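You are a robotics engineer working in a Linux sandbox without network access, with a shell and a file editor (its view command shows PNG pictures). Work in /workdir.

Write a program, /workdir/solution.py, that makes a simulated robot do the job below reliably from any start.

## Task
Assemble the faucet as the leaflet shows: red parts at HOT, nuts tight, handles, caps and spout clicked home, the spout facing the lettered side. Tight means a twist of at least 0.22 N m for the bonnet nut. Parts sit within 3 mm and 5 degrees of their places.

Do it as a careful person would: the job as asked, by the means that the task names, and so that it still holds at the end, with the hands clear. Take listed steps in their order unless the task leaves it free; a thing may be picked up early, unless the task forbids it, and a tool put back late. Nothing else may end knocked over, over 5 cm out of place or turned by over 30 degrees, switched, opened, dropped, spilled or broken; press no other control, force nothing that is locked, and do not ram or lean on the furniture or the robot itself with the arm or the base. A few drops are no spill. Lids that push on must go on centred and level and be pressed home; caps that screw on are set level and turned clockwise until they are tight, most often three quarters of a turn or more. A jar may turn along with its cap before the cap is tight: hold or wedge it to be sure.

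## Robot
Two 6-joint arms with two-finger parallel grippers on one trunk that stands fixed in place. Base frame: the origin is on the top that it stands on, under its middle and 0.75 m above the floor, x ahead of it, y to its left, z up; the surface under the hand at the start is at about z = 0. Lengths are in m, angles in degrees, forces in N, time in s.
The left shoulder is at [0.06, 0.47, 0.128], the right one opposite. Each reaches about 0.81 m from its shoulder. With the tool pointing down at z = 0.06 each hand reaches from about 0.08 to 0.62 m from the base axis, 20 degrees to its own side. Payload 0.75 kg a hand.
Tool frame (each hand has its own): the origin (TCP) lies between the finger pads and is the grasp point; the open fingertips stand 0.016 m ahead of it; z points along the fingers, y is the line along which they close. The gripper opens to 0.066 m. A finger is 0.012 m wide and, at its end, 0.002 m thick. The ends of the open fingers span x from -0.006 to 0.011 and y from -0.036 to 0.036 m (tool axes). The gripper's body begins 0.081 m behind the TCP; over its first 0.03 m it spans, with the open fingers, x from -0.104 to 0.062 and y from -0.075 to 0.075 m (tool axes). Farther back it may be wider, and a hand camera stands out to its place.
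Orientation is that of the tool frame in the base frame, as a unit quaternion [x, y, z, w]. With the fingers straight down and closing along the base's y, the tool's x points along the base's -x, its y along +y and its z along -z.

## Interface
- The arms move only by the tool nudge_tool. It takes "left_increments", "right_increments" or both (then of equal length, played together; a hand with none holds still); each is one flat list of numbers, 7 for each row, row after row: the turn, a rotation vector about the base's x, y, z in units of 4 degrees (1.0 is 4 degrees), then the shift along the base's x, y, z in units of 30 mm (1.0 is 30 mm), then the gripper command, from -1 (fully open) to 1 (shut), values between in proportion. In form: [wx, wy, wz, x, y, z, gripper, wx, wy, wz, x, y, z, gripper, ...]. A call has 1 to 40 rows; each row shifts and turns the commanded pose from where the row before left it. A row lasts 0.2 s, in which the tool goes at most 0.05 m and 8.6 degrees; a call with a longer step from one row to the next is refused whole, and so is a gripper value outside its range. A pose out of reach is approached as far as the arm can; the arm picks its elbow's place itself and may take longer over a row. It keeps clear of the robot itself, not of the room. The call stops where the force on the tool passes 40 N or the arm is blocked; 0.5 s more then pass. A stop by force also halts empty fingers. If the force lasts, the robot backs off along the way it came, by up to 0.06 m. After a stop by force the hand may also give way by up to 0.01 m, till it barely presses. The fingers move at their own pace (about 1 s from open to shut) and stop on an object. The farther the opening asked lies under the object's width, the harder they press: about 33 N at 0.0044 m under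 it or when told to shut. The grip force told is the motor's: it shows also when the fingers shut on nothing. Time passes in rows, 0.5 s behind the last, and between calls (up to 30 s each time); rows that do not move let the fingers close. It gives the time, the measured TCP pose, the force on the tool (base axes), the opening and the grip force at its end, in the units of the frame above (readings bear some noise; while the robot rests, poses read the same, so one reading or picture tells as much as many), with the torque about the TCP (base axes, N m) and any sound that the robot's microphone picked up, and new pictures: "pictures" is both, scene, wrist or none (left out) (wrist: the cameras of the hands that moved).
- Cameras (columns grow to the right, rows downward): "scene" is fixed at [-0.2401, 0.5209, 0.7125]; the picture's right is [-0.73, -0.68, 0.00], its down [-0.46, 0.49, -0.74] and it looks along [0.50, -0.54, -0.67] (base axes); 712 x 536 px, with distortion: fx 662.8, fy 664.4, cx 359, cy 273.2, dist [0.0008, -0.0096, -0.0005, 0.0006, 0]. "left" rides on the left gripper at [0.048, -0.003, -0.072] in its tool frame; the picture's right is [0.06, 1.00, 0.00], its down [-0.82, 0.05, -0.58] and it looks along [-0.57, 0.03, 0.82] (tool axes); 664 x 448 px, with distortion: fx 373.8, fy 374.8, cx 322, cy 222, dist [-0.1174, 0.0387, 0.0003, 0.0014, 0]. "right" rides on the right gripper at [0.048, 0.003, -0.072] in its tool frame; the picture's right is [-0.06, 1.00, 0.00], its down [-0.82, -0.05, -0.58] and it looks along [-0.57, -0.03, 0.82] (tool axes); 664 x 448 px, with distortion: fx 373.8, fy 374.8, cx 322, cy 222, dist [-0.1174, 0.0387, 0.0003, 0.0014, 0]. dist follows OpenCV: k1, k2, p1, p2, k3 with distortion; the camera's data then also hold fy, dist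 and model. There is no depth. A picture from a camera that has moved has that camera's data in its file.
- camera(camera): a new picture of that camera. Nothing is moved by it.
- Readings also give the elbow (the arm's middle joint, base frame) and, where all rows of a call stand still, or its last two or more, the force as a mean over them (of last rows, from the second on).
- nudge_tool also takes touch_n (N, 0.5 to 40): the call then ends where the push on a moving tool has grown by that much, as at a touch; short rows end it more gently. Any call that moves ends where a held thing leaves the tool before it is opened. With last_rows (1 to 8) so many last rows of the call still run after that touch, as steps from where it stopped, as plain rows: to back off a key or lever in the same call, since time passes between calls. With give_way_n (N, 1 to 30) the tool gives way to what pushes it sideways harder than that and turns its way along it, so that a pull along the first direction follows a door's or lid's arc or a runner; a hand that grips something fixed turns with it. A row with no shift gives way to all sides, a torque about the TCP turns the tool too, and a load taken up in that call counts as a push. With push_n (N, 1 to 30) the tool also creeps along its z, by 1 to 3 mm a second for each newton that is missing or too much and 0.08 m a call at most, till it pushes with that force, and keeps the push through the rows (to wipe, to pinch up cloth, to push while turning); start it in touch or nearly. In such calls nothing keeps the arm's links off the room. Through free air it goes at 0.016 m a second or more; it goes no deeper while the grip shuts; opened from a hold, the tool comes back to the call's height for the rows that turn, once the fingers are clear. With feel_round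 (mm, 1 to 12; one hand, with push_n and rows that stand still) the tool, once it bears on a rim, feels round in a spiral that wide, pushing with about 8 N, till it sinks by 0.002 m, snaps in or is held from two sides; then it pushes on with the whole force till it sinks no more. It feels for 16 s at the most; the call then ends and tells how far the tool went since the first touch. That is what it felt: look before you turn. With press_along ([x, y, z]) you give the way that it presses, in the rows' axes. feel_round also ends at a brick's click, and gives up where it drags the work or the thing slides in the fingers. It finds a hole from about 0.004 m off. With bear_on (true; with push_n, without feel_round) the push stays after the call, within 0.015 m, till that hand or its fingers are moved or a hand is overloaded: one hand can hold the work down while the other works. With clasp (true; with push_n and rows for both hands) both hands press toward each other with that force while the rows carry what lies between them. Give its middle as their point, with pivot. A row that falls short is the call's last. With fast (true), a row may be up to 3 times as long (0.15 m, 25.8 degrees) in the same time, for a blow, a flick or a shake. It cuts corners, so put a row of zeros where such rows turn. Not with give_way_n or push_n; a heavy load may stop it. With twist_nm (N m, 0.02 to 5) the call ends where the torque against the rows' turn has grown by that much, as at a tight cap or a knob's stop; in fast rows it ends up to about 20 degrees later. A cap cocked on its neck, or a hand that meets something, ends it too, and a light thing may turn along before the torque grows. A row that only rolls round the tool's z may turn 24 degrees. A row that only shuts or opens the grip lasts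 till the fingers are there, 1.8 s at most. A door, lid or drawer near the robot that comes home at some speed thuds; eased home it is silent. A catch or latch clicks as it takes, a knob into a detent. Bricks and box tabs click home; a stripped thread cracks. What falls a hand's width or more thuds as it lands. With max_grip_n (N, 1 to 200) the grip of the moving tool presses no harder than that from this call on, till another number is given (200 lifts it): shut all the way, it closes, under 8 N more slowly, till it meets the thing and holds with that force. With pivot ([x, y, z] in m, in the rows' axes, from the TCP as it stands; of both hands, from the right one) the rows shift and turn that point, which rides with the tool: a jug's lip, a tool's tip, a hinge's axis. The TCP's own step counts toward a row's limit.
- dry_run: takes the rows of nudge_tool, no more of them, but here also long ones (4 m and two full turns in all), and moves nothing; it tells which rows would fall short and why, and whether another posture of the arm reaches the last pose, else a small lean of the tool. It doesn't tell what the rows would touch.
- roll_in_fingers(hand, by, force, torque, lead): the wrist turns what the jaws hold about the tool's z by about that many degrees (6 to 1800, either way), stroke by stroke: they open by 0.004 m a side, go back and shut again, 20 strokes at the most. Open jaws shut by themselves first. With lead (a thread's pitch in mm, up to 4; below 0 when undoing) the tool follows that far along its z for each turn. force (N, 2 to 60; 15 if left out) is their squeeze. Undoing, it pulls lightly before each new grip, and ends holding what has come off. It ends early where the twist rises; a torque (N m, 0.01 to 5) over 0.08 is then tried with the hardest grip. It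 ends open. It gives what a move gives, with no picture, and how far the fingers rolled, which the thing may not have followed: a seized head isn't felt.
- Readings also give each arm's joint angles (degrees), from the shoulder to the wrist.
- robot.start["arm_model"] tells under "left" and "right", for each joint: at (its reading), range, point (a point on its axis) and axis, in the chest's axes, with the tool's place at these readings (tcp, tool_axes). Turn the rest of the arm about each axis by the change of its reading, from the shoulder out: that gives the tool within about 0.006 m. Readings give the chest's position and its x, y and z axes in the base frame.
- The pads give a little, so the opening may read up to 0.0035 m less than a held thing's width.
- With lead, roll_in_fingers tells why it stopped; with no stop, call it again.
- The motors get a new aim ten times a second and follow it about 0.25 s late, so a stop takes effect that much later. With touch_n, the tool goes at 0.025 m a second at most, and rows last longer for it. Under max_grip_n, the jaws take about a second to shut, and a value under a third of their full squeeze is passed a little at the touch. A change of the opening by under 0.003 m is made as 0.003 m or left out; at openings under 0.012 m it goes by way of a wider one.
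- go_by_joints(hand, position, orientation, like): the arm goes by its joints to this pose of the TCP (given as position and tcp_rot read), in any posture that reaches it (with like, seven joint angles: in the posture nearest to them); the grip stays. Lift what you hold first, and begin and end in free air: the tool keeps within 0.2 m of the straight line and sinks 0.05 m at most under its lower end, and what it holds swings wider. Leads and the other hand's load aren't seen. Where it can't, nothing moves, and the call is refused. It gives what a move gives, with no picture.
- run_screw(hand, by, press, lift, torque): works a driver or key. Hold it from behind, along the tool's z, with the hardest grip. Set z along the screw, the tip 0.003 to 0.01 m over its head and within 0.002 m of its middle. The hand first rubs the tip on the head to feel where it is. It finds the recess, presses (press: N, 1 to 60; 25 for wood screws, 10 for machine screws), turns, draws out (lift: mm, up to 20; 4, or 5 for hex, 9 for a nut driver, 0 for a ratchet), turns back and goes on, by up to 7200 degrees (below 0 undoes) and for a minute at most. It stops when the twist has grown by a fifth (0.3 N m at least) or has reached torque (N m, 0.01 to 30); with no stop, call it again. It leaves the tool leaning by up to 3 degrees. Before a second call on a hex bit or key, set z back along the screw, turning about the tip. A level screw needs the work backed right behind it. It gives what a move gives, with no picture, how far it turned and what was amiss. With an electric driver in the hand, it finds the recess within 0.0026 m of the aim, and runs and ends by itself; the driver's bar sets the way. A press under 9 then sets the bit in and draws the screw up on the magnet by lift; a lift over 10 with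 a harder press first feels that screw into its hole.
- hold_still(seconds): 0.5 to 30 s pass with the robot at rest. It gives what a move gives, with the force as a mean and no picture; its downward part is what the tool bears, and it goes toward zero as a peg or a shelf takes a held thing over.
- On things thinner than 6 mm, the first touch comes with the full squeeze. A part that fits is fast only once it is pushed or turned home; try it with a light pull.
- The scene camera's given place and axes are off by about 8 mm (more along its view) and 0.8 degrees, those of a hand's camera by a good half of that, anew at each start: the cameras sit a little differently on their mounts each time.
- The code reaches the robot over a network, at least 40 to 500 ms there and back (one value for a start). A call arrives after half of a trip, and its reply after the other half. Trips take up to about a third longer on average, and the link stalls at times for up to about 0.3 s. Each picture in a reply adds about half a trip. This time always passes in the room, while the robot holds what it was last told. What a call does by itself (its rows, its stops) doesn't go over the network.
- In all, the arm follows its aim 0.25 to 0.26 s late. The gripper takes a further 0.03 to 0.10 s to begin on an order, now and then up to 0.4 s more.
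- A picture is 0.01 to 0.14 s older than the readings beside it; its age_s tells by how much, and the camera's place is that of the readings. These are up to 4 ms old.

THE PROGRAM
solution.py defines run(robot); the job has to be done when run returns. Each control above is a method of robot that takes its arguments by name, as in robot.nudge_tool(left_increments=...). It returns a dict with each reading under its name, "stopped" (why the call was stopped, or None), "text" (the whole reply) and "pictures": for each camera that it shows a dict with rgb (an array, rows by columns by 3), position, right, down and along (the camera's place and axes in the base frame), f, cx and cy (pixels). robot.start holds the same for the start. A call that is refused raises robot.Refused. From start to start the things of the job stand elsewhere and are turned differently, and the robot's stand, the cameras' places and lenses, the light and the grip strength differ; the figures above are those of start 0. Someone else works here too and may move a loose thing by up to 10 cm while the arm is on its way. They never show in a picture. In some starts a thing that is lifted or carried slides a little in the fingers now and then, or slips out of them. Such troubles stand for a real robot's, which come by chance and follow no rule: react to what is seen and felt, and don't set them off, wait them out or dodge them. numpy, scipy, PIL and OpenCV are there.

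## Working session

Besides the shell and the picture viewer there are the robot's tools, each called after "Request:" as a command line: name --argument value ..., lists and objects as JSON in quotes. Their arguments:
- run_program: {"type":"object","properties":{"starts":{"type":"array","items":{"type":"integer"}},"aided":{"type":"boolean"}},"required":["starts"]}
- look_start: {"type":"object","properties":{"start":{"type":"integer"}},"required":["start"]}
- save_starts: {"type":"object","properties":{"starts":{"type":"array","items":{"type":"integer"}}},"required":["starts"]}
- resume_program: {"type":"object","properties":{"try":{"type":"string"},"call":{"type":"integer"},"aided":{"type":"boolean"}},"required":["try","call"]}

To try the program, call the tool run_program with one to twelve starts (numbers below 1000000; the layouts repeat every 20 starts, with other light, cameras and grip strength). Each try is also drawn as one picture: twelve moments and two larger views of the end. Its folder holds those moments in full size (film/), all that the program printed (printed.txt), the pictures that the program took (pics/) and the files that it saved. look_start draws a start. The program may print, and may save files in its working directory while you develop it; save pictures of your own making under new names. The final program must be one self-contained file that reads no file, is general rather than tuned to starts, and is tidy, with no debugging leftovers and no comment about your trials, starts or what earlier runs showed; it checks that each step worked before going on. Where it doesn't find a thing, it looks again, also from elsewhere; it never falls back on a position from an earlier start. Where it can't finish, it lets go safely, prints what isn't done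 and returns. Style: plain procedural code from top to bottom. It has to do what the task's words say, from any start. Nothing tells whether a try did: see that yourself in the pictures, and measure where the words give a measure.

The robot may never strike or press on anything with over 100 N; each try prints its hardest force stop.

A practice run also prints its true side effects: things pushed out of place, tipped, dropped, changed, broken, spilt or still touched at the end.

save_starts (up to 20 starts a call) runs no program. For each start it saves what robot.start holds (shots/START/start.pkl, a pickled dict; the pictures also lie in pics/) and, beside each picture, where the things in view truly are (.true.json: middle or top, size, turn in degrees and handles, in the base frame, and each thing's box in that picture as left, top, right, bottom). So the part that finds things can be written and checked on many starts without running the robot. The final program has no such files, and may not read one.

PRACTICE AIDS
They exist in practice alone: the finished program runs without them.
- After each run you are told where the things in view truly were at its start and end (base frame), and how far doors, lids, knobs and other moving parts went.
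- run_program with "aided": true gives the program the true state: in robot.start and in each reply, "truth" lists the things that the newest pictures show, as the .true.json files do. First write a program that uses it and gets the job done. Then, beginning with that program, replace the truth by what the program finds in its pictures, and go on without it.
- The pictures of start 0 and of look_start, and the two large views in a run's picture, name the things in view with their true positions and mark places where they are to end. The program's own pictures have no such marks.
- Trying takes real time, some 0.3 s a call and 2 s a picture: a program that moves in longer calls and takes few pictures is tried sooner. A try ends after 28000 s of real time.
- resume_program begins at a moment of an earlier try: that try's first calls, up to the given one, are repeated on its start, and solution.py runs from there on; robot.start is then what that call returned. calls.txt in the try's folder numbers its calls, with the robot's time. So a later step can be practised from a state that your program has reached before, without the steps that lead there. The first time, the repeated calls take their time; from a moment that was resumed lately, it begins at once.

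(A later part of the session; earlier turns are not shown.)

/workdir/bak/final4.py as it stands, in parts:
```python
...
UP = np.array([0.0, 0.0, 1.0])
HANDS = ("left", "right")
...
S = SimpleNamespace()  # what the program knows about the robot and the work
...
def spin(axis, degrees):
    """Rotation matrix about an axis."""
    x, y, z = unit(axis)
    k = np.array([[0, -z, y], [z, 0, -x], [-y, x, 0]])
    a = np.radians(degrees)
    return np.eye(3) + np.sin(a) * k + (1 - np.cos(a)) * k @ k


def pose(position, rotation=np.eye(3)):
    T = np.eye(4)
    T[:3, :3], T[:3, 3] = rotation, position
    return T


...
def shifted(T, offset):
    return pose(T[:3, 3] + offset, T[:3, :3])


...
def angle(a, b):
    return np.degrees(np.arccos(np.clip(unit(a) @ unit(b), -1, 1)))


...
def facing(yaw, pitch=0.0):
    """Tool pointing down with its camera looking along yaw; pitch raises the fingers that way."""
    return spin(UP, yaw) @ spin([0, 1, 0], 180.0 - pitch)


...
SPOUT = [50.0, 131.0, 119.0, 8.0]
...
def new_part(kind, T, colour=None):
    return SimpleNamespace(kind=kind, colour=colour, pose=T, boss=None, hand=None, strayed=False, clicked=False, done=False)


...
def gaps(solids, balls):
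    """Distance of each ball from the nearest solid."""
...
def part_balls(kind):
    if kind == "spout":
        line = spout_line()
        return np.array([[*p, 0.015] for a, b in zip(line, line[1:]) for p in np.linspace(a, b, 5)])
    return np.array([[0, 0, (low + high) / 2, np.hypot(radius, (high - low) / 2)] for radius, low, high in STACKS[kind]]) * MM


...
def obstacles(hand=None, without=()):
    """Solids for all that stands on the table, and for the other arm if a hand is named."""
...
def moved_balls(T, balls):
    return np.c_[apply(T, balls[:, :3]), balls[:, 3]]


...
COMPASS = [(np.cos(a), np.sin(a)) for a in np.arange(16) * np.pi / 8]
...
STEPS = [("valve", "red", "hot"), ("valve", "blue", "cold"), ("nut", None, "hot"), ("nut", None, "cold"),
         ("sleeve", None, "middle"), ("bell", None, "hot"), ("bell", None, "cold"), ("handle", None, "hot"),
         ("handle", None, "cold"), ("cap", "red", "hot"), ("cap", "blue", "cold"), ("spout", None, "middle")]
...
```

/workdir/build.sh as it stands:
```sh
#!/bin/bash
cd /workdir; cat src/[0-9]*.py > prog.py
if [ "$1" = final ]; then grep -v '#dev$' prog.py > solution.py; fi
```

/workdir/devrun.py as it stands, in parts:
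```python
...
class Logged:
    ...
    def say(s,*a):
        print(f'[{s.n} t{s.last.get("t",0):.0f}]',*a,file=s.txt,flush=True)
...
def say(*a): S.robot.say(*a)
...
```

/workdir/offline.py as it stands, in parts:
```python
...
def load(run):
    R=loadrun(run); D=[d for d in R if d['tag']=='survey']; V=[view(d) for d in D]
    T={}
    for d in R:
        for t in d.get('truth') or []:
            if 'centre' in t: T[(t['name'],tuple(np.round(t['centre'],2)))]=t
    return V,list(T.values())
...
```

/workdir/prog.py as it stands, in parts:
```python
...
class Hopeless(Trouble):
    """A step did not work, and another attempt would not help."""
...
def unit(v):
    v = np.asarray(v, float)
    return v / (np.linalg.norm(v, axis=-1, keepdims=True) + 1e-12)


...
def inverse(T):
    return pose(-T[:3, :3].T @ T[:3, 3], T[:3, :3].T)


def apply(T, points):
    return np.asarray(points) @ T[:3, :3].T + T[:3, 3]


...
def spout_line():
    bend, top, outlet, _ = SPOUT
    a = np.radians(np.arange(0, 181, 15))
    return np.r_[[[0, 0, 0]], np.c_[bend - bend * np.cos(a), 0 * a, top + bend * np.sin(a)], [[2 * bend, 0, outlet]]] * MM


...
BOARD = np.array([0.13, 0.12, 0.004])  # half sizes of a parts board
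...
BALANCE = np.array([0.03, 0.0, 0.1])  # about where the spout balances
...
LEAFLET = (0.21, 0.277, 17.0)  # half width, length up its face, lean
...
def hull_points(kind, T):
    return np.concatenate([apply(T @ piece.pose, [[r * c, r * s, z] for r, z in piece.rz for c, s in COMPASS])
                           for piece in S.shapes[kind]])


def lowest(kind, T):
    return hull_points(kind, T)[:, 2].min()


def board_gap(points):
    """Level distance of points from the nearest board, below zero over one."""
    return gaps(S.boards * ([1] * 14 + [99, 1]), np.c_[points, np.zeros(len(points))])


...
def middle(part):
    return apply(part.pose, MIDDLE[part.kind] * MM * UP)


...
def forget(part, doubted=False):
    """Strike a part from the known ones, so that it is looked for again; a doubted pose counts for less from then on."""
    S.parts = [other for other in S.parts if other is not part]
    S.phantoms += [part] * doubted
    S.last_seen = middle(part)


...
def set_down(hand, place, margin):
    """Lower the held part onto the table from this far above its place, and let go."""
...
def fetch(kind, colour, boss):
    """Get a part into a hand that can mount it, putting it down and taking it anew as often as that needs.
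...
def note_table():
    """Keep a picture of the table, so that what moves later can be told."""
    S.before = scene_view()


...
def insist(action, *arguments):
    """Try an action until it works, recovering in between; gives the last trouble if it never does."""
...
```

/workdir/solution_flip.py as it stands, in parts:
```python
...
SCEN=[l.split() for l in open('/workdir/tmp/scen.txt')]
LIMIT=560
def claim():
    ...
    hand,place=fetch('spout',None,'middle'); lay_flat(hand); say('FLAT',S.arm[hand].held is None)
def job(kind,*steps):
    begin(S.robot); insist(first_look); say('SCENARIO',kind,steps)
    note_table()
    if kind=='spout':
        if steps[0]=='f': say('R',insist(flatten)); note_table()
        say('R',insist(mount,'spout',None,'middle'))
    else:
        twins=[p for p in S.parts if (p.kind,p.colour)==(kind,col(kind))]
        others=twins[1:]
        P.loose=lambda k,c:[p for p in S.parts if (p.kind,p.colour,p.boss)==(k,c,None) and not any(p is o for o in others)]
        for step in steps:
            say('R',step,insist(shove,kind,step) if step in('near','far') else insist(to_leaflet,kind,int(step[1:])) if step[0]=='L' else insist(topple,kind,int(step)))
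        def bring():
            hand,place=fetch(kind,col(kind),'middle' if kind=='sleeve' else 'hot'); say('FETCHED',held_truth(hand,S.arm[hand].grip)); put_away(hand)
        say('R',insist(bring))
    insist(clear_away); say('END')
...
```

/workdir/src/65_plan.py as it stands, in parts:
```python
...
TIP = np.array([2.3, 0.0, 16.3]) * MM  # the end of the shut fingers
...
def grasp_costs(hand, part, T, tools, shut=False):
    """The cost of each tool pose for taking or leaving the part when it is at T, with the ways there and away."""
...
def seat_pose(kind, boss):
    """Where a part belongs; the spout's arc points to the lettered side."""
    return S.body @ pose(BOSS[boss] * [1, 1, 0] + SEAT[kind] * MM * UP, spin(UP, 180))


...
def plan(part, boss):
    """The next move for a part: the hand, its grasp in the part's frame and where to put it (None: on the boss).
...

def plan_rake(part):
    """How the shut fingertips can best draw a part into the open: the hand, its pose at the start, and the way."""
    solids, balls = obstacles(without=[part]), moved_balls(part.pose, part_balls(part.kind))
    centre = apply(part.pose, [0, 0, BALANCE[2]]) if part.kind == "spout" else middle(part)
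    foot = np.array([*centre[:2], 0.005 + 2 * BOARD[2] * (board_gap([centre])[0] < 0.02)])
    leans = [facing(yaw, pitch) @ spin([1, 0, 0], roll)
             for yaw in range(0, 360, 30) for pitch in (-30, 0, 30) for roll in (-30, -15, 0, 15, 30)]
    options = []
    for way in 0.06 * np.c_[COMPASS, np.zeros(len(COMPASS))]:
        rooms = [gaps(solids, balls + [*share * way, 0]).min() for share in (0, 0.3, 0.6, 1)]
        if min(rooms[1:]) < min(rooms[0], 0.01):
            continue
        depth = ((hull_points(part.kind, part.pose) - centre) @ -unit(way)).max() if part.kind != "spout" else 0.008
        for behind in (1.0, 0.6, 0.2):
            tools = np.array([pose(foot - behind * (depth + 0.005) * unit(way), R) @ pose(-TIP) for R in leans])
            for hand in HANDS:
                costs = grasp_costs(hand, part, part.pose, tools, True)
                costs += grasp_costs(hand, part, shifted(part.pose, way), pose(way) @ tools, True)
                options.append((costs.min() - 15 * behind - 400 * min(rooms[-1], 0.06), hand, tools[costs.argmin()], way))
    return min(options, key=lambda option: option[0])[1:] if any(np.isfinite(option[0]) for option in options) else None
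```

View /workdir/tmp/b.png

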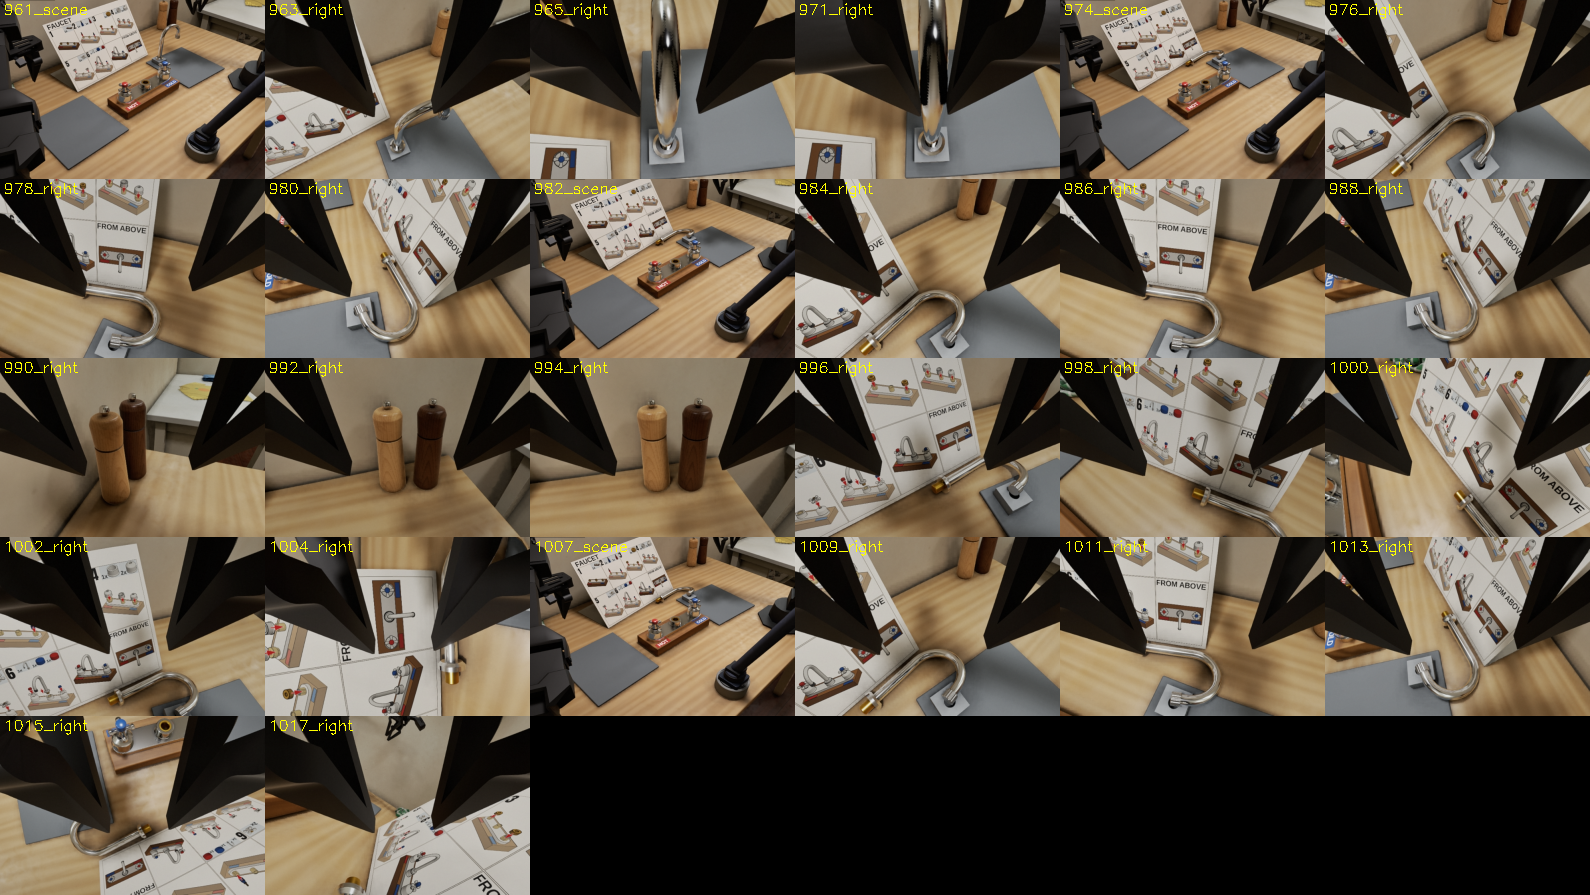

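View /workdir/tmp/a.png

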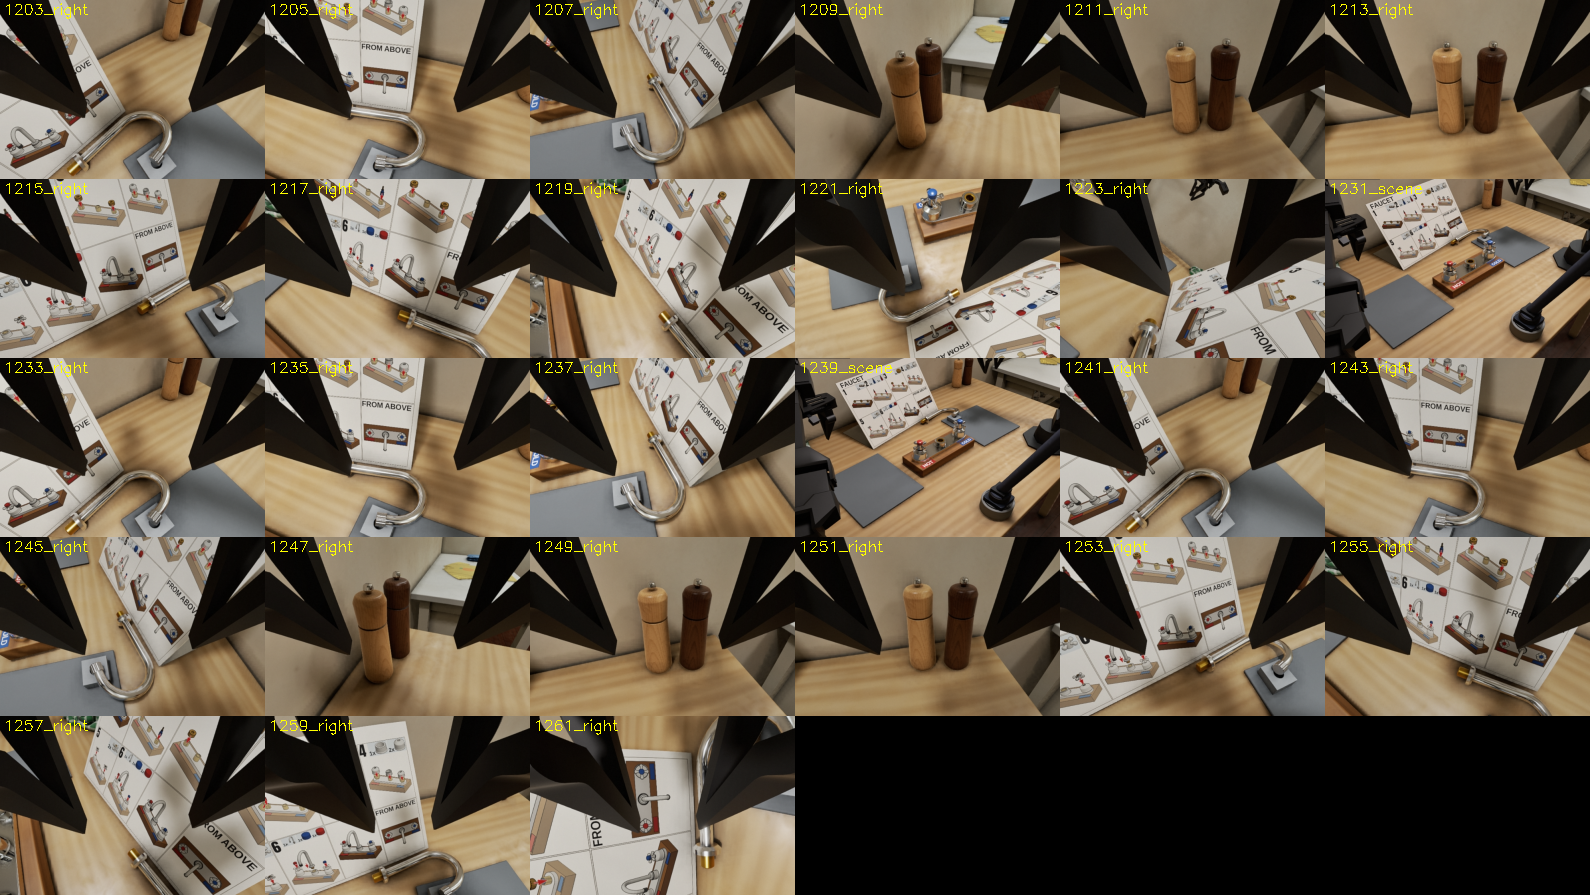

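```bash
cd /workdir; grep -n "def spout_line" -A8 src/*.py; grep -n "def part_balls" -A14 src/*.py; grep -n "def obstacles" -A12 src/*.py; ls runs/046_start349/*.pkl
python3 - <<'E'
p='src/65_plan.py'; s=open(p).read()
a=s.index('def plan_rake(part):')
s=s[:a]+'''def rake_starts(part, way):
    """Places on the table from which the fingertips can draw the part this way, each with its merit.

    A spout can also be hooked from inside its arc."""
    along = unit(way)
    if part.kind == "spout":
        centre, depth, line = apply(part.pose, [0, 0, BALANCE[2]]), 0.008, apply(part.pose, spout_line())
        foremost = (line @ along).argmax()
        hooks = [(line[foremost] - back * along, 15) for back in (0.02, 0.035) if 2 < foremost < len(line) - 1]
    else:
        centre, hooks = middle(part), []
        depth = ((hull_points(part.kind, part.pose) - centre) @ -along).max()
    starts = [(centre - behind * (depth + 0.005) * along, 15 * behind) for behind in (1.0, 0.6, 0.2)] + hooks
    return [(np.array([*point[:2], 0.005 + 2 * BOARD[2] * (board_gap([point, point + way]).min() < 0.02)]), merit)
            for point, merit in starts]


'''+s[a:]
open('tmp/plan_try.py','w').write(s)
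E
```

```text
src/45_parts.py:24:def spout_line():
src/45_parts.py-25-    bend, top, outlet, _ = SPOUT
src/45_parts.py-26-    a = np.radians(np.arange(0, 181, 15))
src/45_parts.py-27-    return np.r_[[[0, 0, 0]], np.c_[bend - bend * np.cos(a), 0 * a, top + bend * np.sin(a)], [[2 * bend, 0, outlet]]] * MM
src/45_parts.py-28-
src/45_parts.py-29-
src/45_parts.py-30-def new_part(kind, T, colour=None):
src/45_parts.py-31-    return SimpleNamespace(kind=kind, colour=colour, pose=T, boss=None, hand=None, strayed=False, clicked=False, done=False)
src/45_parts.py-32-
src/50_paths.py:42:def part_balls(kind):
src/50_paths.py-43-    if kind == "spout":
src/50_paths.py-44-        line = spout_line()
src/50_paths.py-45-        return np.array([[*p, 0.015] for a, b in zip(line, line[1:]) for p in np.linspace(a, b, 5)])
src/50_paths.py-46-    return np.array([[0, 0, (low + high) / 2, np.hypot(radius, (high - low) / 2)] for radius, low, high in STACKS[kind]]) * MM
src/50_paths.py-47-
src/50_paths.py-48-
src/50_paths.py-49-def arm_solids(hand):
src/50_paths.py-50-    arm = S.arm[hand]
src/50_paths.py-51-    T, joints, _ = forward(hand, arm.q + arm.error[:6])
src/50_paths.py-52-    return [rod(joints[1], joints[2], 0.05), rod(joints[2], joints[4], 0.05),
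src/50_paths.py-53-            solid(T @ pose([-0.025, 0, -0.11]), [0.095, 0.08, 0.13], 0.04)]
src/50_paths.py-54-
src/50_paths.py-55-
src/50_paths.py-56-def obstacles(hand=None, without=()):
src/50_paths.py:56:def obstacles(hand=None, without=()):
src/50_paths.py-57-    """Solids for all that stands on the table, and for the other arm if a hand is named."""
src/50_paths.py-58-    solids = [solid(S.body @ pose(BLOCK[2] / 2 * UP), BLOCK * [1, 1, 0.5]),
src/50_paths.py-59-              solid(S.body @ pose(PLATE / 2 * UP), [0.029, 0.132, PLATE / 2], 0.027),
src/50_paths.py-60-              rod([0, 0, 0], [0, 0, 0.09], 0.05), rod([0, 0, 0], [0, 0, 0.6], 0.03)]
src/50_paths.py-61-    solids += [rod(*apply(S.body, [mouth * [1, 1, 0], mouth]), 0.0145) for mouth in BOSS.values()]
src/50_paths.py-62-    solids += [solid(pose(S.body[:3, 3] + [x, y, 0]), half) for x, y, half in KEEP_OUT]
src/50_paths.py-63-    for name, arm in S.arm.items():
src/50_paths.py-64-        foot = arm.points[0] * [1, 1, 0]
src/50_paths.py-65-        solids.append(rod(foot, foot + 0.15 * UP, 0.108))
src/50_paths.py-66-        if hand not in (None, name):
src/50_paths.py-67-            solids += arm_solids(name)
src/50_paths.py-68-    for part in S.parts:
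runs/046_start349/ck_tr147.pkl
runs/046_start349/ck_tr194.pkl
runs/046_start349/ck_tr209.pkl
runs/046_start349/ck_tr235.pkl
runs/046_start349/log.pkl
```

```bash
cd /workdir; python3 - <<'E'
p='src/65_plan.py'; s=open(p).read()
a=s.index('def plan_rake(part):')
s=s[:a]+'''def rake_starts(part, along):
    """Points from which the fingertips can draw the part along this direction, each with its merit.

    A spout can also be hooked from inside its arc."""
    if part.kind == "spout":
        centre, depth, line = apply(part.pose, [0, 0, BALANCE[2]]), 0.008, apply(part.pose, spout_line())
        foremost = (line @ along).argmax()
        hooks = [(line[foremost] - back * along, 12) for back in (0.02, 0.03) if 2 < foremost < len(line) - 1]
    else:
        centre, hooks = middle(part), []
        depth = ((hull_points(part.kind, part.pose) - centre) @ -along).max()
    return [(centre - behind * (depth + 0.005) * along, 15 * behind) for behind in (1.0, 0.6, 0.2)] + hooks


def plan_rake(part):
    """How the shut fingertips can best draw a part into the open: the hand, its pose at the start, and the way."""
    solids, balls = obstacles(without=[part]), moved_balls(part.pose, part_balls(part.kind))
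    leans = [facing(yaw, pitch) @ spin([1, 0, 0], roll)
             for yaw in range(0, 360, 30) for pitch in (-30, 0, 30) for roll in (-30, -15, 0, 15, 30)]
    options = []
    for way in (0.08 if part.kind == "spout" else 0.06) * np.c_[COMPASS, np.zeros(len(COMPASS))]:
        rooms = [gaps(solids, balls + [*share * way, 0]).min() for share in (0, 0.3, 0.6, 1)]
        if min(rooms[1:]) < min(rooms[0], 0.01):
            continue
        for point, merit in rake_starts(part, unit(way)):
            foot = np.array([*point[:2], 0.005 + 2 * BOARD[2] * (board_gap([point, point + way]).min() < 0.01)])
            tools = np.array([pose(foot, R) @ pose(-TIP) for R in leans])
            for hand in HANDS:
                costs = grasp_costs(hand, part, part.pose, tools, True)
                costs += grasp_costs(hand, part, shifted(part.pose, way), pose(way) @ tools, True)
                options.append((costs.min() - merit - 400 * min(rooms[-1], 0.06), hand, tools[costs.argmin()], way))
    return min(options, key=lambda option: option[0])[1:] if any(np.isfinite(option[0]) for option in options) else None

'''
open(p,'w').write(s)
E
./build.sh; cat > tmp/t.py <<'E'
import sys,pickle,time; sys.path.insert(0,'/workdir')
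from devrun import *
import importlib.util
sp=importlib.util.spec_from_file_location('old','/workdir/bak/final4.py'); old=importlib.util.module_from_spec(sp); sp.loader.exec_module(old)
c=pickle.load(open('runs/046_start349/ck_tr147.pkl','rb')); vars(S).update(c['state']); vars(old.S).update(c['state'])
parts=[]
for k,col,b in STEPS[:-1]:
    p=new_part(k,seat_pose(k,b),col); p.boss=b; parts.append(p)
S.spoilt=old.S.spoilt=[]
print(SPOUT, S.holder[:3,3], S.scenery[1][9:12])
for yaw,dx in ((-97,0),(-90,0),(-103,0),(-97,-0.008),(-97,0.006),(-97,-0.02)):
    z=spin(UP,yaw+12)@[1,0,0]; x=np.cross(z,UP); x=unit(x+0.29*UP); R=np.c_[x,np.cross(z,x),z]
    T=pose(np.array([0.489+dx,-0.273,0.026])-R@[0.0465,0,0.095],R)
    part=new_part('spout',T); S.parts=old.S.parts=parts+[part]
    t=time.time(); o=old.plan_rake(part); t1=time.time(); n=plan_rake(part); t2=time.time()
    f=lambda r:None if r is None else (r[0],(apply(r[1],TIP)*1e3).round(),round(angle(r[1][:3,2],-UP)),(r[2]*1e3).round())
    print(yaw,dx,'foot',(T[:3,3]*1e3).round(),'outlet',(apply(T,spout_line()[-1])*1e3).round(),'old',f(o),'new',f(n),round(t1-t,1),round(t2-t1,1),flush=True)
E
timeout 200 python3 - < tmp/t.py
```

```text
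[50.0, 131.0, 119.0, 8.0] [ 0.43 -0.3   0.  ] [ 0.69 -0.1   0.09]
-97 0 foot [ 525. -174.   13.] outlet [ 440. -301.   41.] old None new ('right', array([ 480., -327.,   13.]), 15, array([-31., -74.,   0.])) 2.7 3.7
-90 0 foot [ 513. -171.   13.] outlet [ 444. -307.   41.] old None new ('right', array([ 490., -329.,   13.]), 0, array([-31., -74.,   0.])) 2.7 3.9
-103 0 foot [ 535. -179.   13.] outlet [ 437. -296.   41.] old None new ('right', array([ 472., -322.,   13.]), 15, array([-57., -57.,   0.])) 2.7 3.9
-97 -0.008 foot [ 517. -174.   13.] outlet [ 432. -301.   41.] old None new ('right', array([ 472., -327.,   13.]), 15, array([-31., -74.,   0.])) 2.7 2.8
-97 0.006 foot [ 531. -174.   13.] outlet [ 446. -301.   41.] old None new ('right', array([ 485., -326.,   13.]), 0, array([-57., -57.,   0.])) 2.6 3.5
-97 -0.02 foot [ 505. -174.   13.] outlet [ 420. -301.   41.] old ('right', array([ 514., -261.,    5.]), 30, array([ -0., -60.,   0.])) new ('right', array([ 473., -329.,   13.]), 0, array([ -0., -80.,   0.])) 1.0 1.2
```

```bash
cd /workdir; python3 - <<'E'
p='src/65_plan.py'; s=open(p).read()
s=s.replace('''        hooks = [(line[foremost] - back * along, 12) for back in (0.02, 0.03) if 2 < foremost < len(line) - 1]''',
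'''        hooks = [(line[foremost], back, 12) for back in (0.02, 0.03) if 2 < foremost < len(line) - 1]''')
s=s.replace('''    return [(centre - behind * (depth + 0.005) * along, 15 * behind) for behind in (1.0, 0.6, 0.2)] + hooks
''','''    holds = [(centre, behind * (depth + 0.005), 15 * behind) for behind in (1.0, 0.6, 0.2)] + hooks
    return [(np.array([*point[:2], 0.005 + 2 * BOARD[2] * (board_gap([point])[0] < 0.02)]) - back * along, merit)
            for point, back, merit in holds]
''')
s=s.replace('''        for point, merit in rake_starts(part, unit(way)):
            foot = np.array([*point[:2], 0.005 + 2 * BOARD[2] * (board_gap([point, point + way]).min() < 0.01)])
''','''        for foot, merit in rake_starts(part, unit(way)):
''')
s=s.replace('"""Points from which the fingertips can draw','"""Points just over the table from which the fingertips can draw')
open(p,'w').write(s)
p='solution_flip.py'; s=open(p).read()
s=s.replace('''def job(kind,*steps):''','''def fell(along,lean):
    hand,place=fetch('spout',None,'middle'); arm=S.arm[hand]; part=arm.held
    L=S.scenery[1]; F=pose(L[9:12],L[:9].reshape(3,3))@pose([-0.145,0,-LEAFLET[1]/2])@pose([0,0,0],spin([0,1,0],-LEAFLET[2]))
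    y=apply(inverse(F),S.holder[:3,3])[1]+along; opts=[]; solids=obstacles(without=[part])
    for gap in (0.022,0.03,0.04,0.055):
      for tilt in (15,25,35,45,55):
        for yaw in (lean,lean+8,lean-8):
          for roll in (180,160,200,140,220):
            Q=F@pose([-gap,y,0],spin(UP,yaw)@spin([1,0,0],tilt)@spin(UP,roll)); Q=shifted(Q,-lowest('spout',Q)*UP)
            if gaps(solids,moved_balls(Q,part_balls('spout'))).min()>0.002:
                opts.append((float(grasp_costs(hand,part,Q,Q@inverse(arm.grip)))+gap*200-tilt/5+abs(yaw-lean)/4+abs(roll-180)/12,gap,tilt,yaw,roll,Q))
    o=min(opts,key=lambda o:o[0]); say('FELL',[round(v,3) for v in o[:5]])
    if not np.isfinite(o[0]): raise Hopeless('no place')
    set_down(hand,o[5],0.012); forget(part)
def job(kind,*steps):''')
s=s.replace('''        if steps[0]=='f': say('R',insist(flatten)); note_table()
''','''        if steps[0]=='f': say('R',insist(flatten)); note_table()
        else: say('R',insist(fell,float(steps[0]),float(steps[1])))
''')
s=s.replace('LIMIT=560','LIMIT=330')
open(p,'w').write(s)
E
cat > tmp/scen.txt <<'E'
spout 0.13 8
spout 0.13 8
spout 0.13 0
spout 0.12 8
spout 0.14 8
spout 0.12 0
spout 0.14 12
spout 0.15 8
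spout 0.11 8
spout 0.13 12
E
./build.sh; timeout 100 python3 - < tmp/t.py | cut -c1-220
cat > tmp/t2.py <<'E'
import sys,pickle,time; sys.path.insert(0,'/workdir')
import devrun,solution_flip as X
from devrun import *
c=pickle.load(open('runs/046_start349/ck_tr147.pkl','rb')); vars(S).update(c['state']); S.spoilt=[]
sp=[p for p in S.parts if p.kind=='spout'][0]; m=plan(sp,'middle'); print(m.hand,m.cost,m.stop is None)
arm=S.arm[m.hand]; arm.held=sp; sp.hand=m.hand; arm.grip=inverse(m.grasp)
X.fetch=lambda *a:(m.hand,None); X.say=print; X.set_down=lambda *a:None; X.forget=lambda p:None
for a,l in ((0.13,8),(0.12,0),(0.15,12)):
    t=time.time(); X.fell(a,l); print(time.time()-t)
E
timeout 100 python3 - < tmp/t2.py; rm -f /tmp/claim_*
```

```text
[50.0, 131.0, 119.0, 8.0] [ 0.43 -0.3   0.  ] [ 0.69 -0.1   0.09]
-97 0 foot [ 525. -174.   13.] outlet [ 440. -301.   41.] old None new ('right', array([ 480., -327.,   13.]), 15, array([-31., -74.,   0.])) 2.2 3.1
-90 0 foot [ 513. -171.   13.] outlet [ 444. -307.   41.] old None new ('right', array([ 490., -329.,   13.]), 0, array([-31., -74.,   0.])) 2.7 3.7
-103 0 foot [ 535. -179.   13.] outlet [ 437. -296.   41.] old None new ('right', array([ 472., -322.,   13.]), 15, array([-57., -57.,   0.])) 2.6 3.9
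-97 -0.008 foot [ 517. -174.   13.] outlet [ 432. -301.   41.] old None new ('right', array([ 472., -327.,   13.]), 15, array([-31., -74.,   0.])) 2.9 2.9
-97 0.006 foot [ 531. -174.   13.] outlet [ 446. -301.   41.] old None new ('right', array([ 485., -326.,   13.]), 0, array([-57., -57.,   0.])) 2.7 3.7
-97 -0.02 foot [ 505. -174.   13.] outlet [ 420. -301.   41.] old ('right', array([ 514., -261.,    5.]), 30, array([ -0., -60.,   0.])) new ('right', array([ 473., -329.,   13.]), 0, array([ -0., -80.,   0.])) 1.1 1.3
right 13.714668052954986 True
FELL [4.966, 0.03, 45, 0, 180]
0.9425959587097168
FELL [2.777, 0.03, 45, 0, 180]
1.021275520324707
FELL [6.955, 0.03, 35, 4, 200]
0.9728240966796875
```

```bash
cd /workdir; cp solution_flip.py solution.py; rm -f /tmp/claim_*
```

```text
(no output)
```

Request:
run_program --starts '[369,389,370,377,368,375,364,378]' --aided true

```text
start 369: the program ran to its end; ended at 961 s after 332 calls; force stops 0; side effects: fc spout is still touched; picture: runs/049_start369/film.png
truly, at the start (base frame, m): faucet body middle [0.31, -0.07, 0.04], turned -90.0 degrees; hot valve middle [0.37, 0.246, 0.035], turned -177.0 degrees; bell cover middle [0.455, 0.123, 0.026], turned 77.0 degrees; cold valve middle [0.392, 0.178, 0.035], turned 152.0 degrees; bell cover middle [0.206, 0.276, 0.024], turned 98.0 degrees; spout sleeve middle [0.272, -0.459, 0.02], turned -45.0 degrees; bonnet nut middle [0.304, 0.179, 0.016], turned 173.0 degrees; cross handle middle [0.297, -0.275, 0.021], turned -42.0 degrees; hot index cap middle [0.259, -0.343, 0.015], turned -94.0 degrees; bonnet nut middle [0.358, 0.335, 0.016], turned -144.0 degrees; cross handle middle [0.354, -0.443, 0.021], turned 155.0 degrees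; cold index cap middle [0.19, -0.251, 0.007], turned -168.0 degrees; gooseneck spout middle [0.434, -0.347, 0.104], turned -4.0 degrees; faucet valve board middle [0.345, 0.22, 0.004], turned -90.0 degrees; faucet leaflet middle [0.612, -0.103, 0.133], turned -87.0 degrees; faucet trim board middle [0.343, -0.365, 0.015], turned -94.0 degrees
truly, at the end (base frame, m): faucet body middle [0.31, -0.07, 0.04], turned -90.0 degrees; hot valve middle [0.37, 0.246, 0.035], turned -177.0 degrees; bell cover middle [0.455, 0.123, 0.026], turned 77.0 degrees; cold valve middle [0.392, 0.178, 0.035], turned 152.0 degrees; bell cover middle [0.206, 0.276, 0.024], turned 98.0 degrees; spout sleeve middle [0.27, -0.46, 0.02], turned -45.0 degrees; bonnet nut middle [0.304, 0.179, 0.016], turned 173.0 degrees; cross handle middle [0.296, -0.276, 0.021], turned -42.0 degrees; hot index cap middle [0.257, -0.344, 0.015], turned -95.0 degrees; bonnet nut middle [0.358, 0.335, 0.016], turned -144.0 degrees; cold index cap middle [0.19, -0.251, 0.007], turned -168.0 degrees; gooseneck spout middle [0.263, -0.068, 0.156], turned -90.0 degrees; faucet leaflet middle [0.612, -0.103, 0.133], turned -87.0 degrees; faucet trim board middle [0.341, -0.366, 0.015], turned -95.0 degrees; faucet valve board middle [0.345, 0.22, 0.004], turned -90.0 degrees; checked towel middle [0.641, 0.404, 0.019], its own corners [[0.602, 0.506, 0.001], [0.549, 0.411, 0.001], [0.719, 0.351, 0.01], [0.722, 0.385, 0.001]], 22% lying open

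start 389: the program ran to its end; ended at 527 s after 241 calls; force stops 0; side effects: none; picture: runs/049_start389/film.png
truly, at the start (base frame, m): faucet body middle [0.31, -0.07, 0.04], turned -90.0 degrees; hot valve middle [0.37, 0.246, 0.035], turned -177.0 degrees; bell cover middle [0.455, 0.123, 0.026], turned 77.0 degrees; cold valve middle [0.392, 0.178, 0.035], turned 152.0 degrees; bell cover middle [0.205, 0.276, 0.024], turned 98.0 degrees; spout sleeve middle [0.273, -0.458, 0.02], turned -45.0 degrees; bonnet nut middle [0.304, 0.179, 0.016], turned 173.0 degrees; cross handle middle [0.298, -0.275, 0.021], turned -42.0 degrees; hot index cap middle [0.259, -0.343, 0.015], turned -94.0 degrees; bonnet nut middle [0.358, 0.335, 0.016], turned -144.0 degrees; cross handle middle [0.354, -0.443, 0.021], turned 155.0 degrees; cold index cap middle [0.19, -0.251, 0.007], turned -168.0 degrees; gooseneck spout middle [0.434, -0.347, 0.104], turned -4.0 degrees; faucet valve board middle [0.345, 0.22, 0.004], turned -90.0 degrees; faucet leaflet middle [0.612, -0.103, 0.133], turned -87.0 degrees; faucet trim board middle [0.343, -0.365, 0.015], turned -94.0 degrees
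truly, at the end (base frame, m): faucet body middle [0.31, -0.07, 0.04], turned -90.0 degrees; hot valve middle [0.37, 0.246, 0.035], turned -177.0 degrees; bell cover middle [0.455, 0.123, 0.026], turned 77.0 degrees; cold valve middle [0.392, 0.178, 0.035], turned 152.0 degrees; bell cover middle [0.205, 0.276, 0.024], turned 98.0 degrees; spout sleeve middle [0.273, -0.458, 0.02], turned -45.0 degrees; bonnet nut middle [0.304, 0.179, 0.016], turned 173.0 degrees; cross handle middle [0.298, -0.275, 0.021], turned -42.0 degrees; hot index cap middle [0.259, -0.343, 0.015], turned -94.0 degrees; bonnet nut middle [0.358, 0.335, 0.016], turned -144.0 degrees; cross handle middle [0.354, -0.443, 0.021], turned 155.0 degrees; cold index cap middle [0.19, -0.251, 0.007], turned -168.0 degrees; gooseneck spout middle [0.264, -0.07, 0.155], turned -90.0 degrees; faucet trim board middle [0.343, -0.364, 0.015], turned -94.0 degrees; faucet valve board middle [0.345, 0.22, 0.004], turned -90.0 degrees; checked towel middle [0.641, 0.404, 0.019], its own corners [[0.602, 0.506, 0.001], [0.548, 0.411, 0.001], [0.719, 0.351, 0.01], [0.722, 0.385, 0.001]], 22% lying open

start 370: the program ran to its end; ended at 742 s after 289 calls; force stops 0; side effects: none; picture: runs/049_start370/film.png
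truly, at the start (base frame, m): faucet body middle [0.31, -0.07, 0.04], turned -90.0 degrees; hot valve middle [0.389, 0.213, 0.035], turned -128.0 degrees; bell cover middle [0.29, 0.121, 0.026], turned -79.0 degrees; cold valve middle [0.52, 0.193, 0.01], turned 94.0 degrees; bell cover middle [0.394, 0.301, 0.026], turned 49.0 degrees; spout sleeve middle [0.243, -0.452, 0.02], turned -140.0 degrees; bonnet nut middle [0.355, 0.109, 0.016], turned 76.0 degrees; cross handle middle [0.373, -0.283, 0.021], turned -5.0 degrees; hot index cap middle [0.269, -0.379, 0.015], turned -88.0 degrees; bonnet nut middle [0.29, 0.212, 0.016], turned 105.0 degrees; cross handle middle [0.348, -0.472, 0.021], turned 7.0 degrees; cold index cap middle [0.222, -0.281, 0.015], turned 28.0 degrees; gooseneck spout middle [0.439, -0.328, 0.104], turned 2.0 degrees; faucet valve board middle [0.342, 0.208, 0.004], turned -89.0 degrees; faucet trim board middle [0.35, -0.356, 0.015], turned -88.0 degrees; faucet leaflet middle [0.602, -0.162, 0.133], turned -89.0 degrees
truly, at the end (base frame, m): faucet body middle [0.31, -0.07, 0.04], turned -90.0 degrees; hot valve middle [0.389, 0.213, 0.035], turned -128.0 degrees; bell cover middle [0.29, 0.121, 0.026], turned -79.0 degrees; cold valve middle [0.52, 0.193, 0.01], turned 94.0 degrees; bell cover middle [0.394, 0.301, 0.026], turned 49.0 degrees; spout sleeve middle [0.243, -0.452, 0.02], turned -140.0 degrees; bonnet nut middle [0.355, 0.109, 0.016], turned 76.0 degrees; cross handle middle [0.373, -0.286, 0.021], turned 10.0 degrees; hot index cap middle [0.269, -0.379, 0.015], turned -88.0 degrees; bonnet nut middle [0.29, 0.212, 0.016], turned 105.0 degrees; cross handle middle [0.348, -0.472, 0.021], turned 7.0 degrees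; cold index cap middle [0.221, -0.281, 0.015], turned 28.0 degrees; gooseneck spout middle [0.264, -0.072, 0.155], turned -88.0 degrees; faucet trim board middle [0.35, -0.356, 0.015], turned -88.0 degrees; faucet valve board middle [0.342, 0.208, 0.004], turned -89.0 degrees; faucet leaflet middle [0.602, -0.162, 0.133], turned -89.0 degrees

start 377: the program ran to its end; ended at 355 s after 195 calls; force stops 0; side effects: none; picture: runs/049_start377/film.png
truly, at the start (base frame, m): faucet body middle [0.31, -0.07, 0.04], turned -90.0 degrees; hot valve middle [0.528, 0.166, 0.01], turned -95.0 degrees; bell cover middle [0.265, 0.139, 0.026], turned -28.0 degrees; cold valve middle [0.299, 0.258, 0.035], turned 146.0 degrees; bell cover middle [0.439, 0.301, 0.026], turned -131.0 degrees; spout sleeve middle [0.223, -0.48, 0.02], turned 90.0 degrees; bonnet nut middle [0.422, 0.204, 0.016], turned -135.0 degrees; cross handle middle [0.323, -0.297, 0.021], turned -91.0 degrees; hot index cap middle [0.217, -0.311, 0.015], turned -47.0 degrees; bonnet nut middle [0.346, 0.321, 0.016], turned -93.0 degrees; cross handle middle [0.343, -0.445, 0.021], turned -95.0 degrees; cold index cap middle [0.224, -0.267, 0.015], turned 126.0 degrees; gooseneck spout middle [0.412, -0.344, 0.104], turned -1.0 degrees; faucet valve board middle [0.349, 0.234, 0.004], turned -93.0 degrees; faucet leaflet middle [0.614, -0.12, 0.133], turned -87.0 degrees; faucet trim board middle [0.322, -0.367, 0.015], turned -91.0 degrees
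truly, at the end (base frame, m): faucet body middle [0.31, -0.07, 0.04], turned -90.0 degrees; hot valve middle [0.528, 0.166, 0.01], turned -95.0 degrees; bell cover middle [0.265, 0.139, 0.026], turned -28.0 degrees; cold valve middle [0.299, 0.258, 0.035], turned 146.0 degrees; bell cover middle [0.439, 0.301, 0.026], turned -131.0 degrees; spout sleeve middle [0.223, -0.48, 0.02], turned 90.0 degrees; bonnet nut middle [0.422, 0.204, 0.016], turned -135.0 degrees; cross handle middle [0.323, -0.297, 0.021], turned -91.0 degrees; hot index cap middle [0.217, -0.311, 0.015], turned -47.0 degrees; bonnet nut middle [0.346, 0.321, 0.016], turned -93.0 degrees; cross handle middle [0.343, -0.445, 0.021], turned -95.0 degrees; cold index cap middle [0.224, -0.267, 0.015], turned 126.0 degrees; gooseneck spout middle [0.264, -0.071, 0.155], turned -89.0 degrees; faucet trim board middle [0.322, -0.367, 0.015], turned -91.0 degrees; faucet valve board middle [0.349, 0.234, 0.004], turned -93.0 degrees; faucet leaflet middle [0.614, -0.12, 0.133], turned -87.0 degrees

start 368: the program ran to its end; ended at 942 s after 331 calls; force stops 0; side effects: fc spout is still touched; picture: runs/049_start368/film.png
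truly, at the start (base frame, m): faucet body middle [0.31, -0.07, 0.04], turned -90.0 degrees; hot valve middle [0.328, 0.277, 0.035], turned -10.0 degrees; bell cover middle [0.267, 0.263, 0.026], turned 41.0 degrees; cold valve middle [0.415, 0.298, 0.035], turned -112.0 degrees; bell cover middle [0.245, 0.177, 0.026], turned 87.0 degrees; spout sleeve middle [0.23, -0.483, 0.017], turned -177.0 degrees; bonnet nut middle [0.365, 0.129, 0.016], turned 107.0 degrees; cross handle middle [0.3, -0.275, 0.021], turned 148.0 degrees; hot index cap middle [0.275, -0.389, 0.015], turned 95.0 degrees; bonnet nut middle [0.356, 0.201, 0.016], turned 25.0 degrees; cross handle middle [0.366, -0.479, 0.021], turned 12.0 degrees; cold index cap middle [0.232, -0.302, 0.012], turned 83.0 degrees; gooseneck spout middle [0.456, -0.352, 0.104], turned -3.0 degrees; faucet valve board middle [0.345, 0.22, 0.004], turned -90.0 degrees; faucet leaflet middle [0.614, -0.122, 0.133], turned -90.0 degrees; faucet trim board middle [0.365, -0.372, 0.015], turned -93.0 degrees
truly, at the end (base frame, m): faucet body middle [0.31, -0.07, 0.04], turned -90.0 degrees; hot valve middle [0.328, 0.277, 0.035], turned -10.0 degrees; bell cover middle [0.267, 0.263, 0.026], turned 41.0 degrees; cold valve middle [0.415, 0.298, 0.035], turned -112.0 degrees; bell cover middle [0.245, 0.177, 0.026], turned 87.0 degrees; spout sleeve middle [0.229, -0.483, 0.017], turned -176.0 degrees; bonnet nut middle [0.365, 0.129, 0.016], turned 107.0 degrees; cross handle middle [0.295, -0.275, 0.021], turned 149.0 degrees; hot index cap middle [0.273, -0.389, 0.015], turned 96.0 degrees; bonnet nut middle [0.356, 0.201, 0.016], turned 25.0 degrees; cross handle middle [0.365, -0.478, 0.021], turned 13.0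 degrees; cold index cap middle [0.229, -0.304, 0.012], turned 78.0 degrees; gooseneck spout middle [0.334, -0.03, 0.18], turned 150.0 degrees; faucet leaflet middle [0.614, -0.122, 0.133], turned -90.0 degrees; faucet valve board middle [0.345, 0.22, 0.004], turned -90.0 degrees; faucet trim board middle [0.362, -0.371, 0.015], turned -92.0 degrees

start 375: the program ran to its end; ended at 674 s after 331 calls; force stops 0; side effects: fc spout is still touched; picture: runs/049_start375/film.png
truly, at the start (base frame, m): faucet body middle [0.26, -0.12, 0.04], turned -90.0 degrees; hot valve middle [0.396, 0.111, 0.035], turned -101.0 degrees; bell cover middle [0.238, 0.271, 0.026], turned -172.0 degrees; cold valve middle [0.261, 0.033, 0.029], turned -126.0 degrees; bell cover middle [0.436, 0.223, 0.023], turned -56.0 degrees; spout sleeve middle [0.252, -0.523, 0.02], turned -80.0 degrees; bonnet nut middle [0.346, 0.103, 0.016], turned -18.0 degrees; cross handle middle [0.306, -0.331, 0.021], turned 65.0 degrees; hot index cap middle [0.177, -0.396, 0.015], turned 168.0 degrees; bonnet nut middle [0.346, 0.188, 0.016], turned 150.0 degrees; cross handle middle [0.278, -0.426, 0.021], turned -140.0 degrees; gooseneck spout middle [0.392, -0.405, 0.104], turned -3.0 degrees; faucet valve board middle [0.295, 0.17, 0.004], turned -90.0 degrees; faucet leaflet middle [0.582, -0.169, 0.133], turned -90.0 degrees; faucet trim board middle [0.301, -0.425, 0.015], turned -93.0 degrees
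truly, at the end (base frame, m): faucet body middle [0.26, -0.12, 0.04], turned -90.0 degrees; hot valve middle [0.396, 0.111, 0.035], turned -101.0 degrees; bell cover middle [0.238, 0.271, 0.026], turned -172.0 degrees; cold valve middle [0.261, 0.033, 0.029], turned -126.0 degrees; bell cover middle [0.436, 0.223, 0.023], turned -56.0 degrees; spout sleeve middle [0.252, -0.523, 0.02], turned -80.0 degrees; bonnet nut middle [0.346, 0.103, 0.016], turned -18.0 degrees; cross handle middle [0.306, -0.331, 0.021], turned 65.0 degrees; hot index cap middle [0.177, -0.396, 0.015], turned 168.0 degrees; bonnet nut middle [0.346, 0.188, 0.016], turned 150.0 degrees; cross handle middle [0.278, -0.426, 0.021], turned -140.0 degrees; cold index cap middle [0.212, -0.311, 0.015], turned 3.0 degrees; gooseneck spout middle [0.277, -0.082, 0.18], turned 149.0 degrees; faucet leaflet middle [0.582, -0.169, 0.133], turned -90.0 degrees; faucet valve board middle [0.295, 0.17, 0.004], turned -90.0 degrees; faucet trim board middle [0.301, -0.425, 0.015], turned -93.0 degrees

start 364: the program ran to its end; ended at 487 s after 219 calls; force stops 0; side effects: none; picture: runs/049_start364/film.png
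truly, at the start (base frame, m): faucet body middle [0.324, -0.067, 0.04], turned -84.0 degrees; hot valve middle [0.365, 0.147, 0.035], turned 60.0 degrees; bell cover middle [0.43, 0.15, 0.026], turned -90.0 degrees; cold valve middle [0.466, 0.209, 0.035], turned -62.0 degrees; bell cover middle [0.408, 0.22, 0.026], turned -166.0 degrees; spout sleeve middle [0.219, -0.385, 0.018], turned 110.0 degrees; bonnet nut middle [0.312, 0.228, 0.016], turned 49.0 degrees; cross handle middle [0.311, -0.302, 0.021], turned -12.0 degrees; hot index cap middle [0.274, -0.382, 0.015], turned -83.0 degrees; bonnet nut middle [0.297, 0.32, 0.016], turned -74.0 degrees; cross handle middle [0.382, -0.387, 0.021], turned 79.0 degrees; cold index cap middle [0.213, -0.326, 0.011], turned -101.0 degrees; gooseneck spout middle [0.446, -0.352, 0.104], turned 7.0 degrees; faucet valve board middle [0.345, 0.22, 0.004], turned -90.0 degrees; faucet leaflet middle [0.615, -0.07, 0.133], turned -90.0 degrees; faucet trim board middle [0.36, -0.387, 0.015], turned -83.0 degrees
truly, at the end (base frame, m): faucet body middle [0.324, -0.067, 0.04], turned -84.0 degrees; hot valve middle [0.365, 0.147, 0.035], turned 60.0 degrees; bell cover middle [0.43, 0.15, 0.026], turned -90.0 degrees; cold valve middle [0.466, 0.209, 0.035], turned -62.0 degrees; bell cover middle [0.408, 0.22, 0.026], turned -166.0 degrees; spout sleeve middle [0.219, -0.385, 0.018], turned 110.0 degrees; bonnet nut middle [0.312, 0.228, 0.016], turned 49.0 degrees; cross handle middle [0.311, -0.302, 0.021], turned -12.0 degrees; hot index cap middle [0.273, -0.382, 0.015], turned -83.0 degrees; bonnet nut middle [0.297, 0.32, 0.016], turned -74.0 degrees; cross handle middle [0.382, -0.387, 0.021], turned 79.0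 degrees; cold index cap middle [0.213, -0.326, 0.011], turned -100.0 degrees; gooseneck spout middle [0.278, -0.071, 0.155], turned -84.0 degrees; faucet trim board middle [0.36, -0.387, 0.015], turned -83.0 degrees; faucet valve board middle [0.345, 0.22, 0.004], turned -90.0 degrees; checked towel middle [0.641, 0.404, 0.019], its own corners [[0.602, 0.506, 0.001], [0.548, 0.411, 0.001], [0.719, 0.351, 0.01], [0.722, 0.385, 0.001]], 22% lying open

start 378: the program ran to its end; ended at 643 s after 261 calls; force stops 0; side effects: none; picture: runs/049_start378/film.png
truly, at the start (base frame, m): faucet body middle [0.31, -0.07, 0.04], turned -90.0 degrees; hot valve middle [0.255, 0.283, 0.035], turned -171.0 degrees; bell cover middle [0.261, 0.178, 0.026], turned 162.0 degrees; cold valve middle [0.339, 0.225, 0.035], turned 84.0 degrees; bell cover middle [0.318, 0.294, 0.026], turned 3.0 degrees; spout sleeve middle [0.251, -0.443, 0.02], turned -54.0 degrees; bonnet nut middle [0.376, 0.148, 0.016], turned -31.0 degrees; cross handle middle [0.332, -0.315, 0.021], turned -89.0 degrees; hot index cap middle [0.256, -0.341, 0.015], turned -92.0 degrees; bonnet nut middle [0.387, 0.319, 0.016], turned -126.0 degrees; cross handle middle [0.328, -0.472, 0.021], turned 67.0 degrees; cold index cap middle [0.205, -0.286, 0.011], turned -27.0 degrees; gooseneck spout middle [0.431, -0.337, 0.104], turned -2.0 degrees; faucet valve board middle [0.357, 0.223, 0.004], turned -85.0 degrees; faucet leaflet middle [0.615, -0.07, 0.133], turned -90.0 degrees; faucet trim board middle [0.34, -0.359, 0.015], turned -92.0 degrees
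truly, at the end (base frame, m): faucet body middle [0.31, -0.07, 0.04], turned -90.0 degrees; hot valve middle [0.255, 0.283, 0.035], turned -171.0 degrees; bell cover middle [0.261, 0.178, 0.026], turned 162.0 degrees; cold valve middle [0.339, 0.225, 0.035], turned 84.0 degrees; bell cover middle [0.318, 0.294, 0.026], turned 3.0 degrees; spout sleeve middle [0.251, -0.443, 0.02], turned -54.0 degrees; bonnet nut middle [0.376, 0.148, 0.016], turned -31.0 degrees; cross handle middle [0.332, -0.315, 0.021], turned -89.0 degrees; hot index cap middle [0.256, -0.341, 0.015], turned -92.0 degrees; bonnet nut middle [0.387, 0.319, 0.016], turned -126.0 degrees; cross handle middle [0.328, -0.472, 0.021], turned 67.0 degrees; cold index cap middle [0.205, -0.286, 0.011], turned -26.0 degrees; gooseneck spout middle [0.264, -0.07, 0.155], turned -90.0 degrees; faucet trim board middle [0.34, -0.359, 0.015], turned -92.0 degrees; faucet valve board middle [0.357, 0.223, 0.004], turned -85.0 degrees; checked towel middle [0.641, 0.404, 0.019], its own corners [[0.602, 0.506, 0.001], [0.549, 0.411, 0.001], [0.719, 0.351, 0.01], [0.722, 0.385, 0.001]], 22% lying open
```

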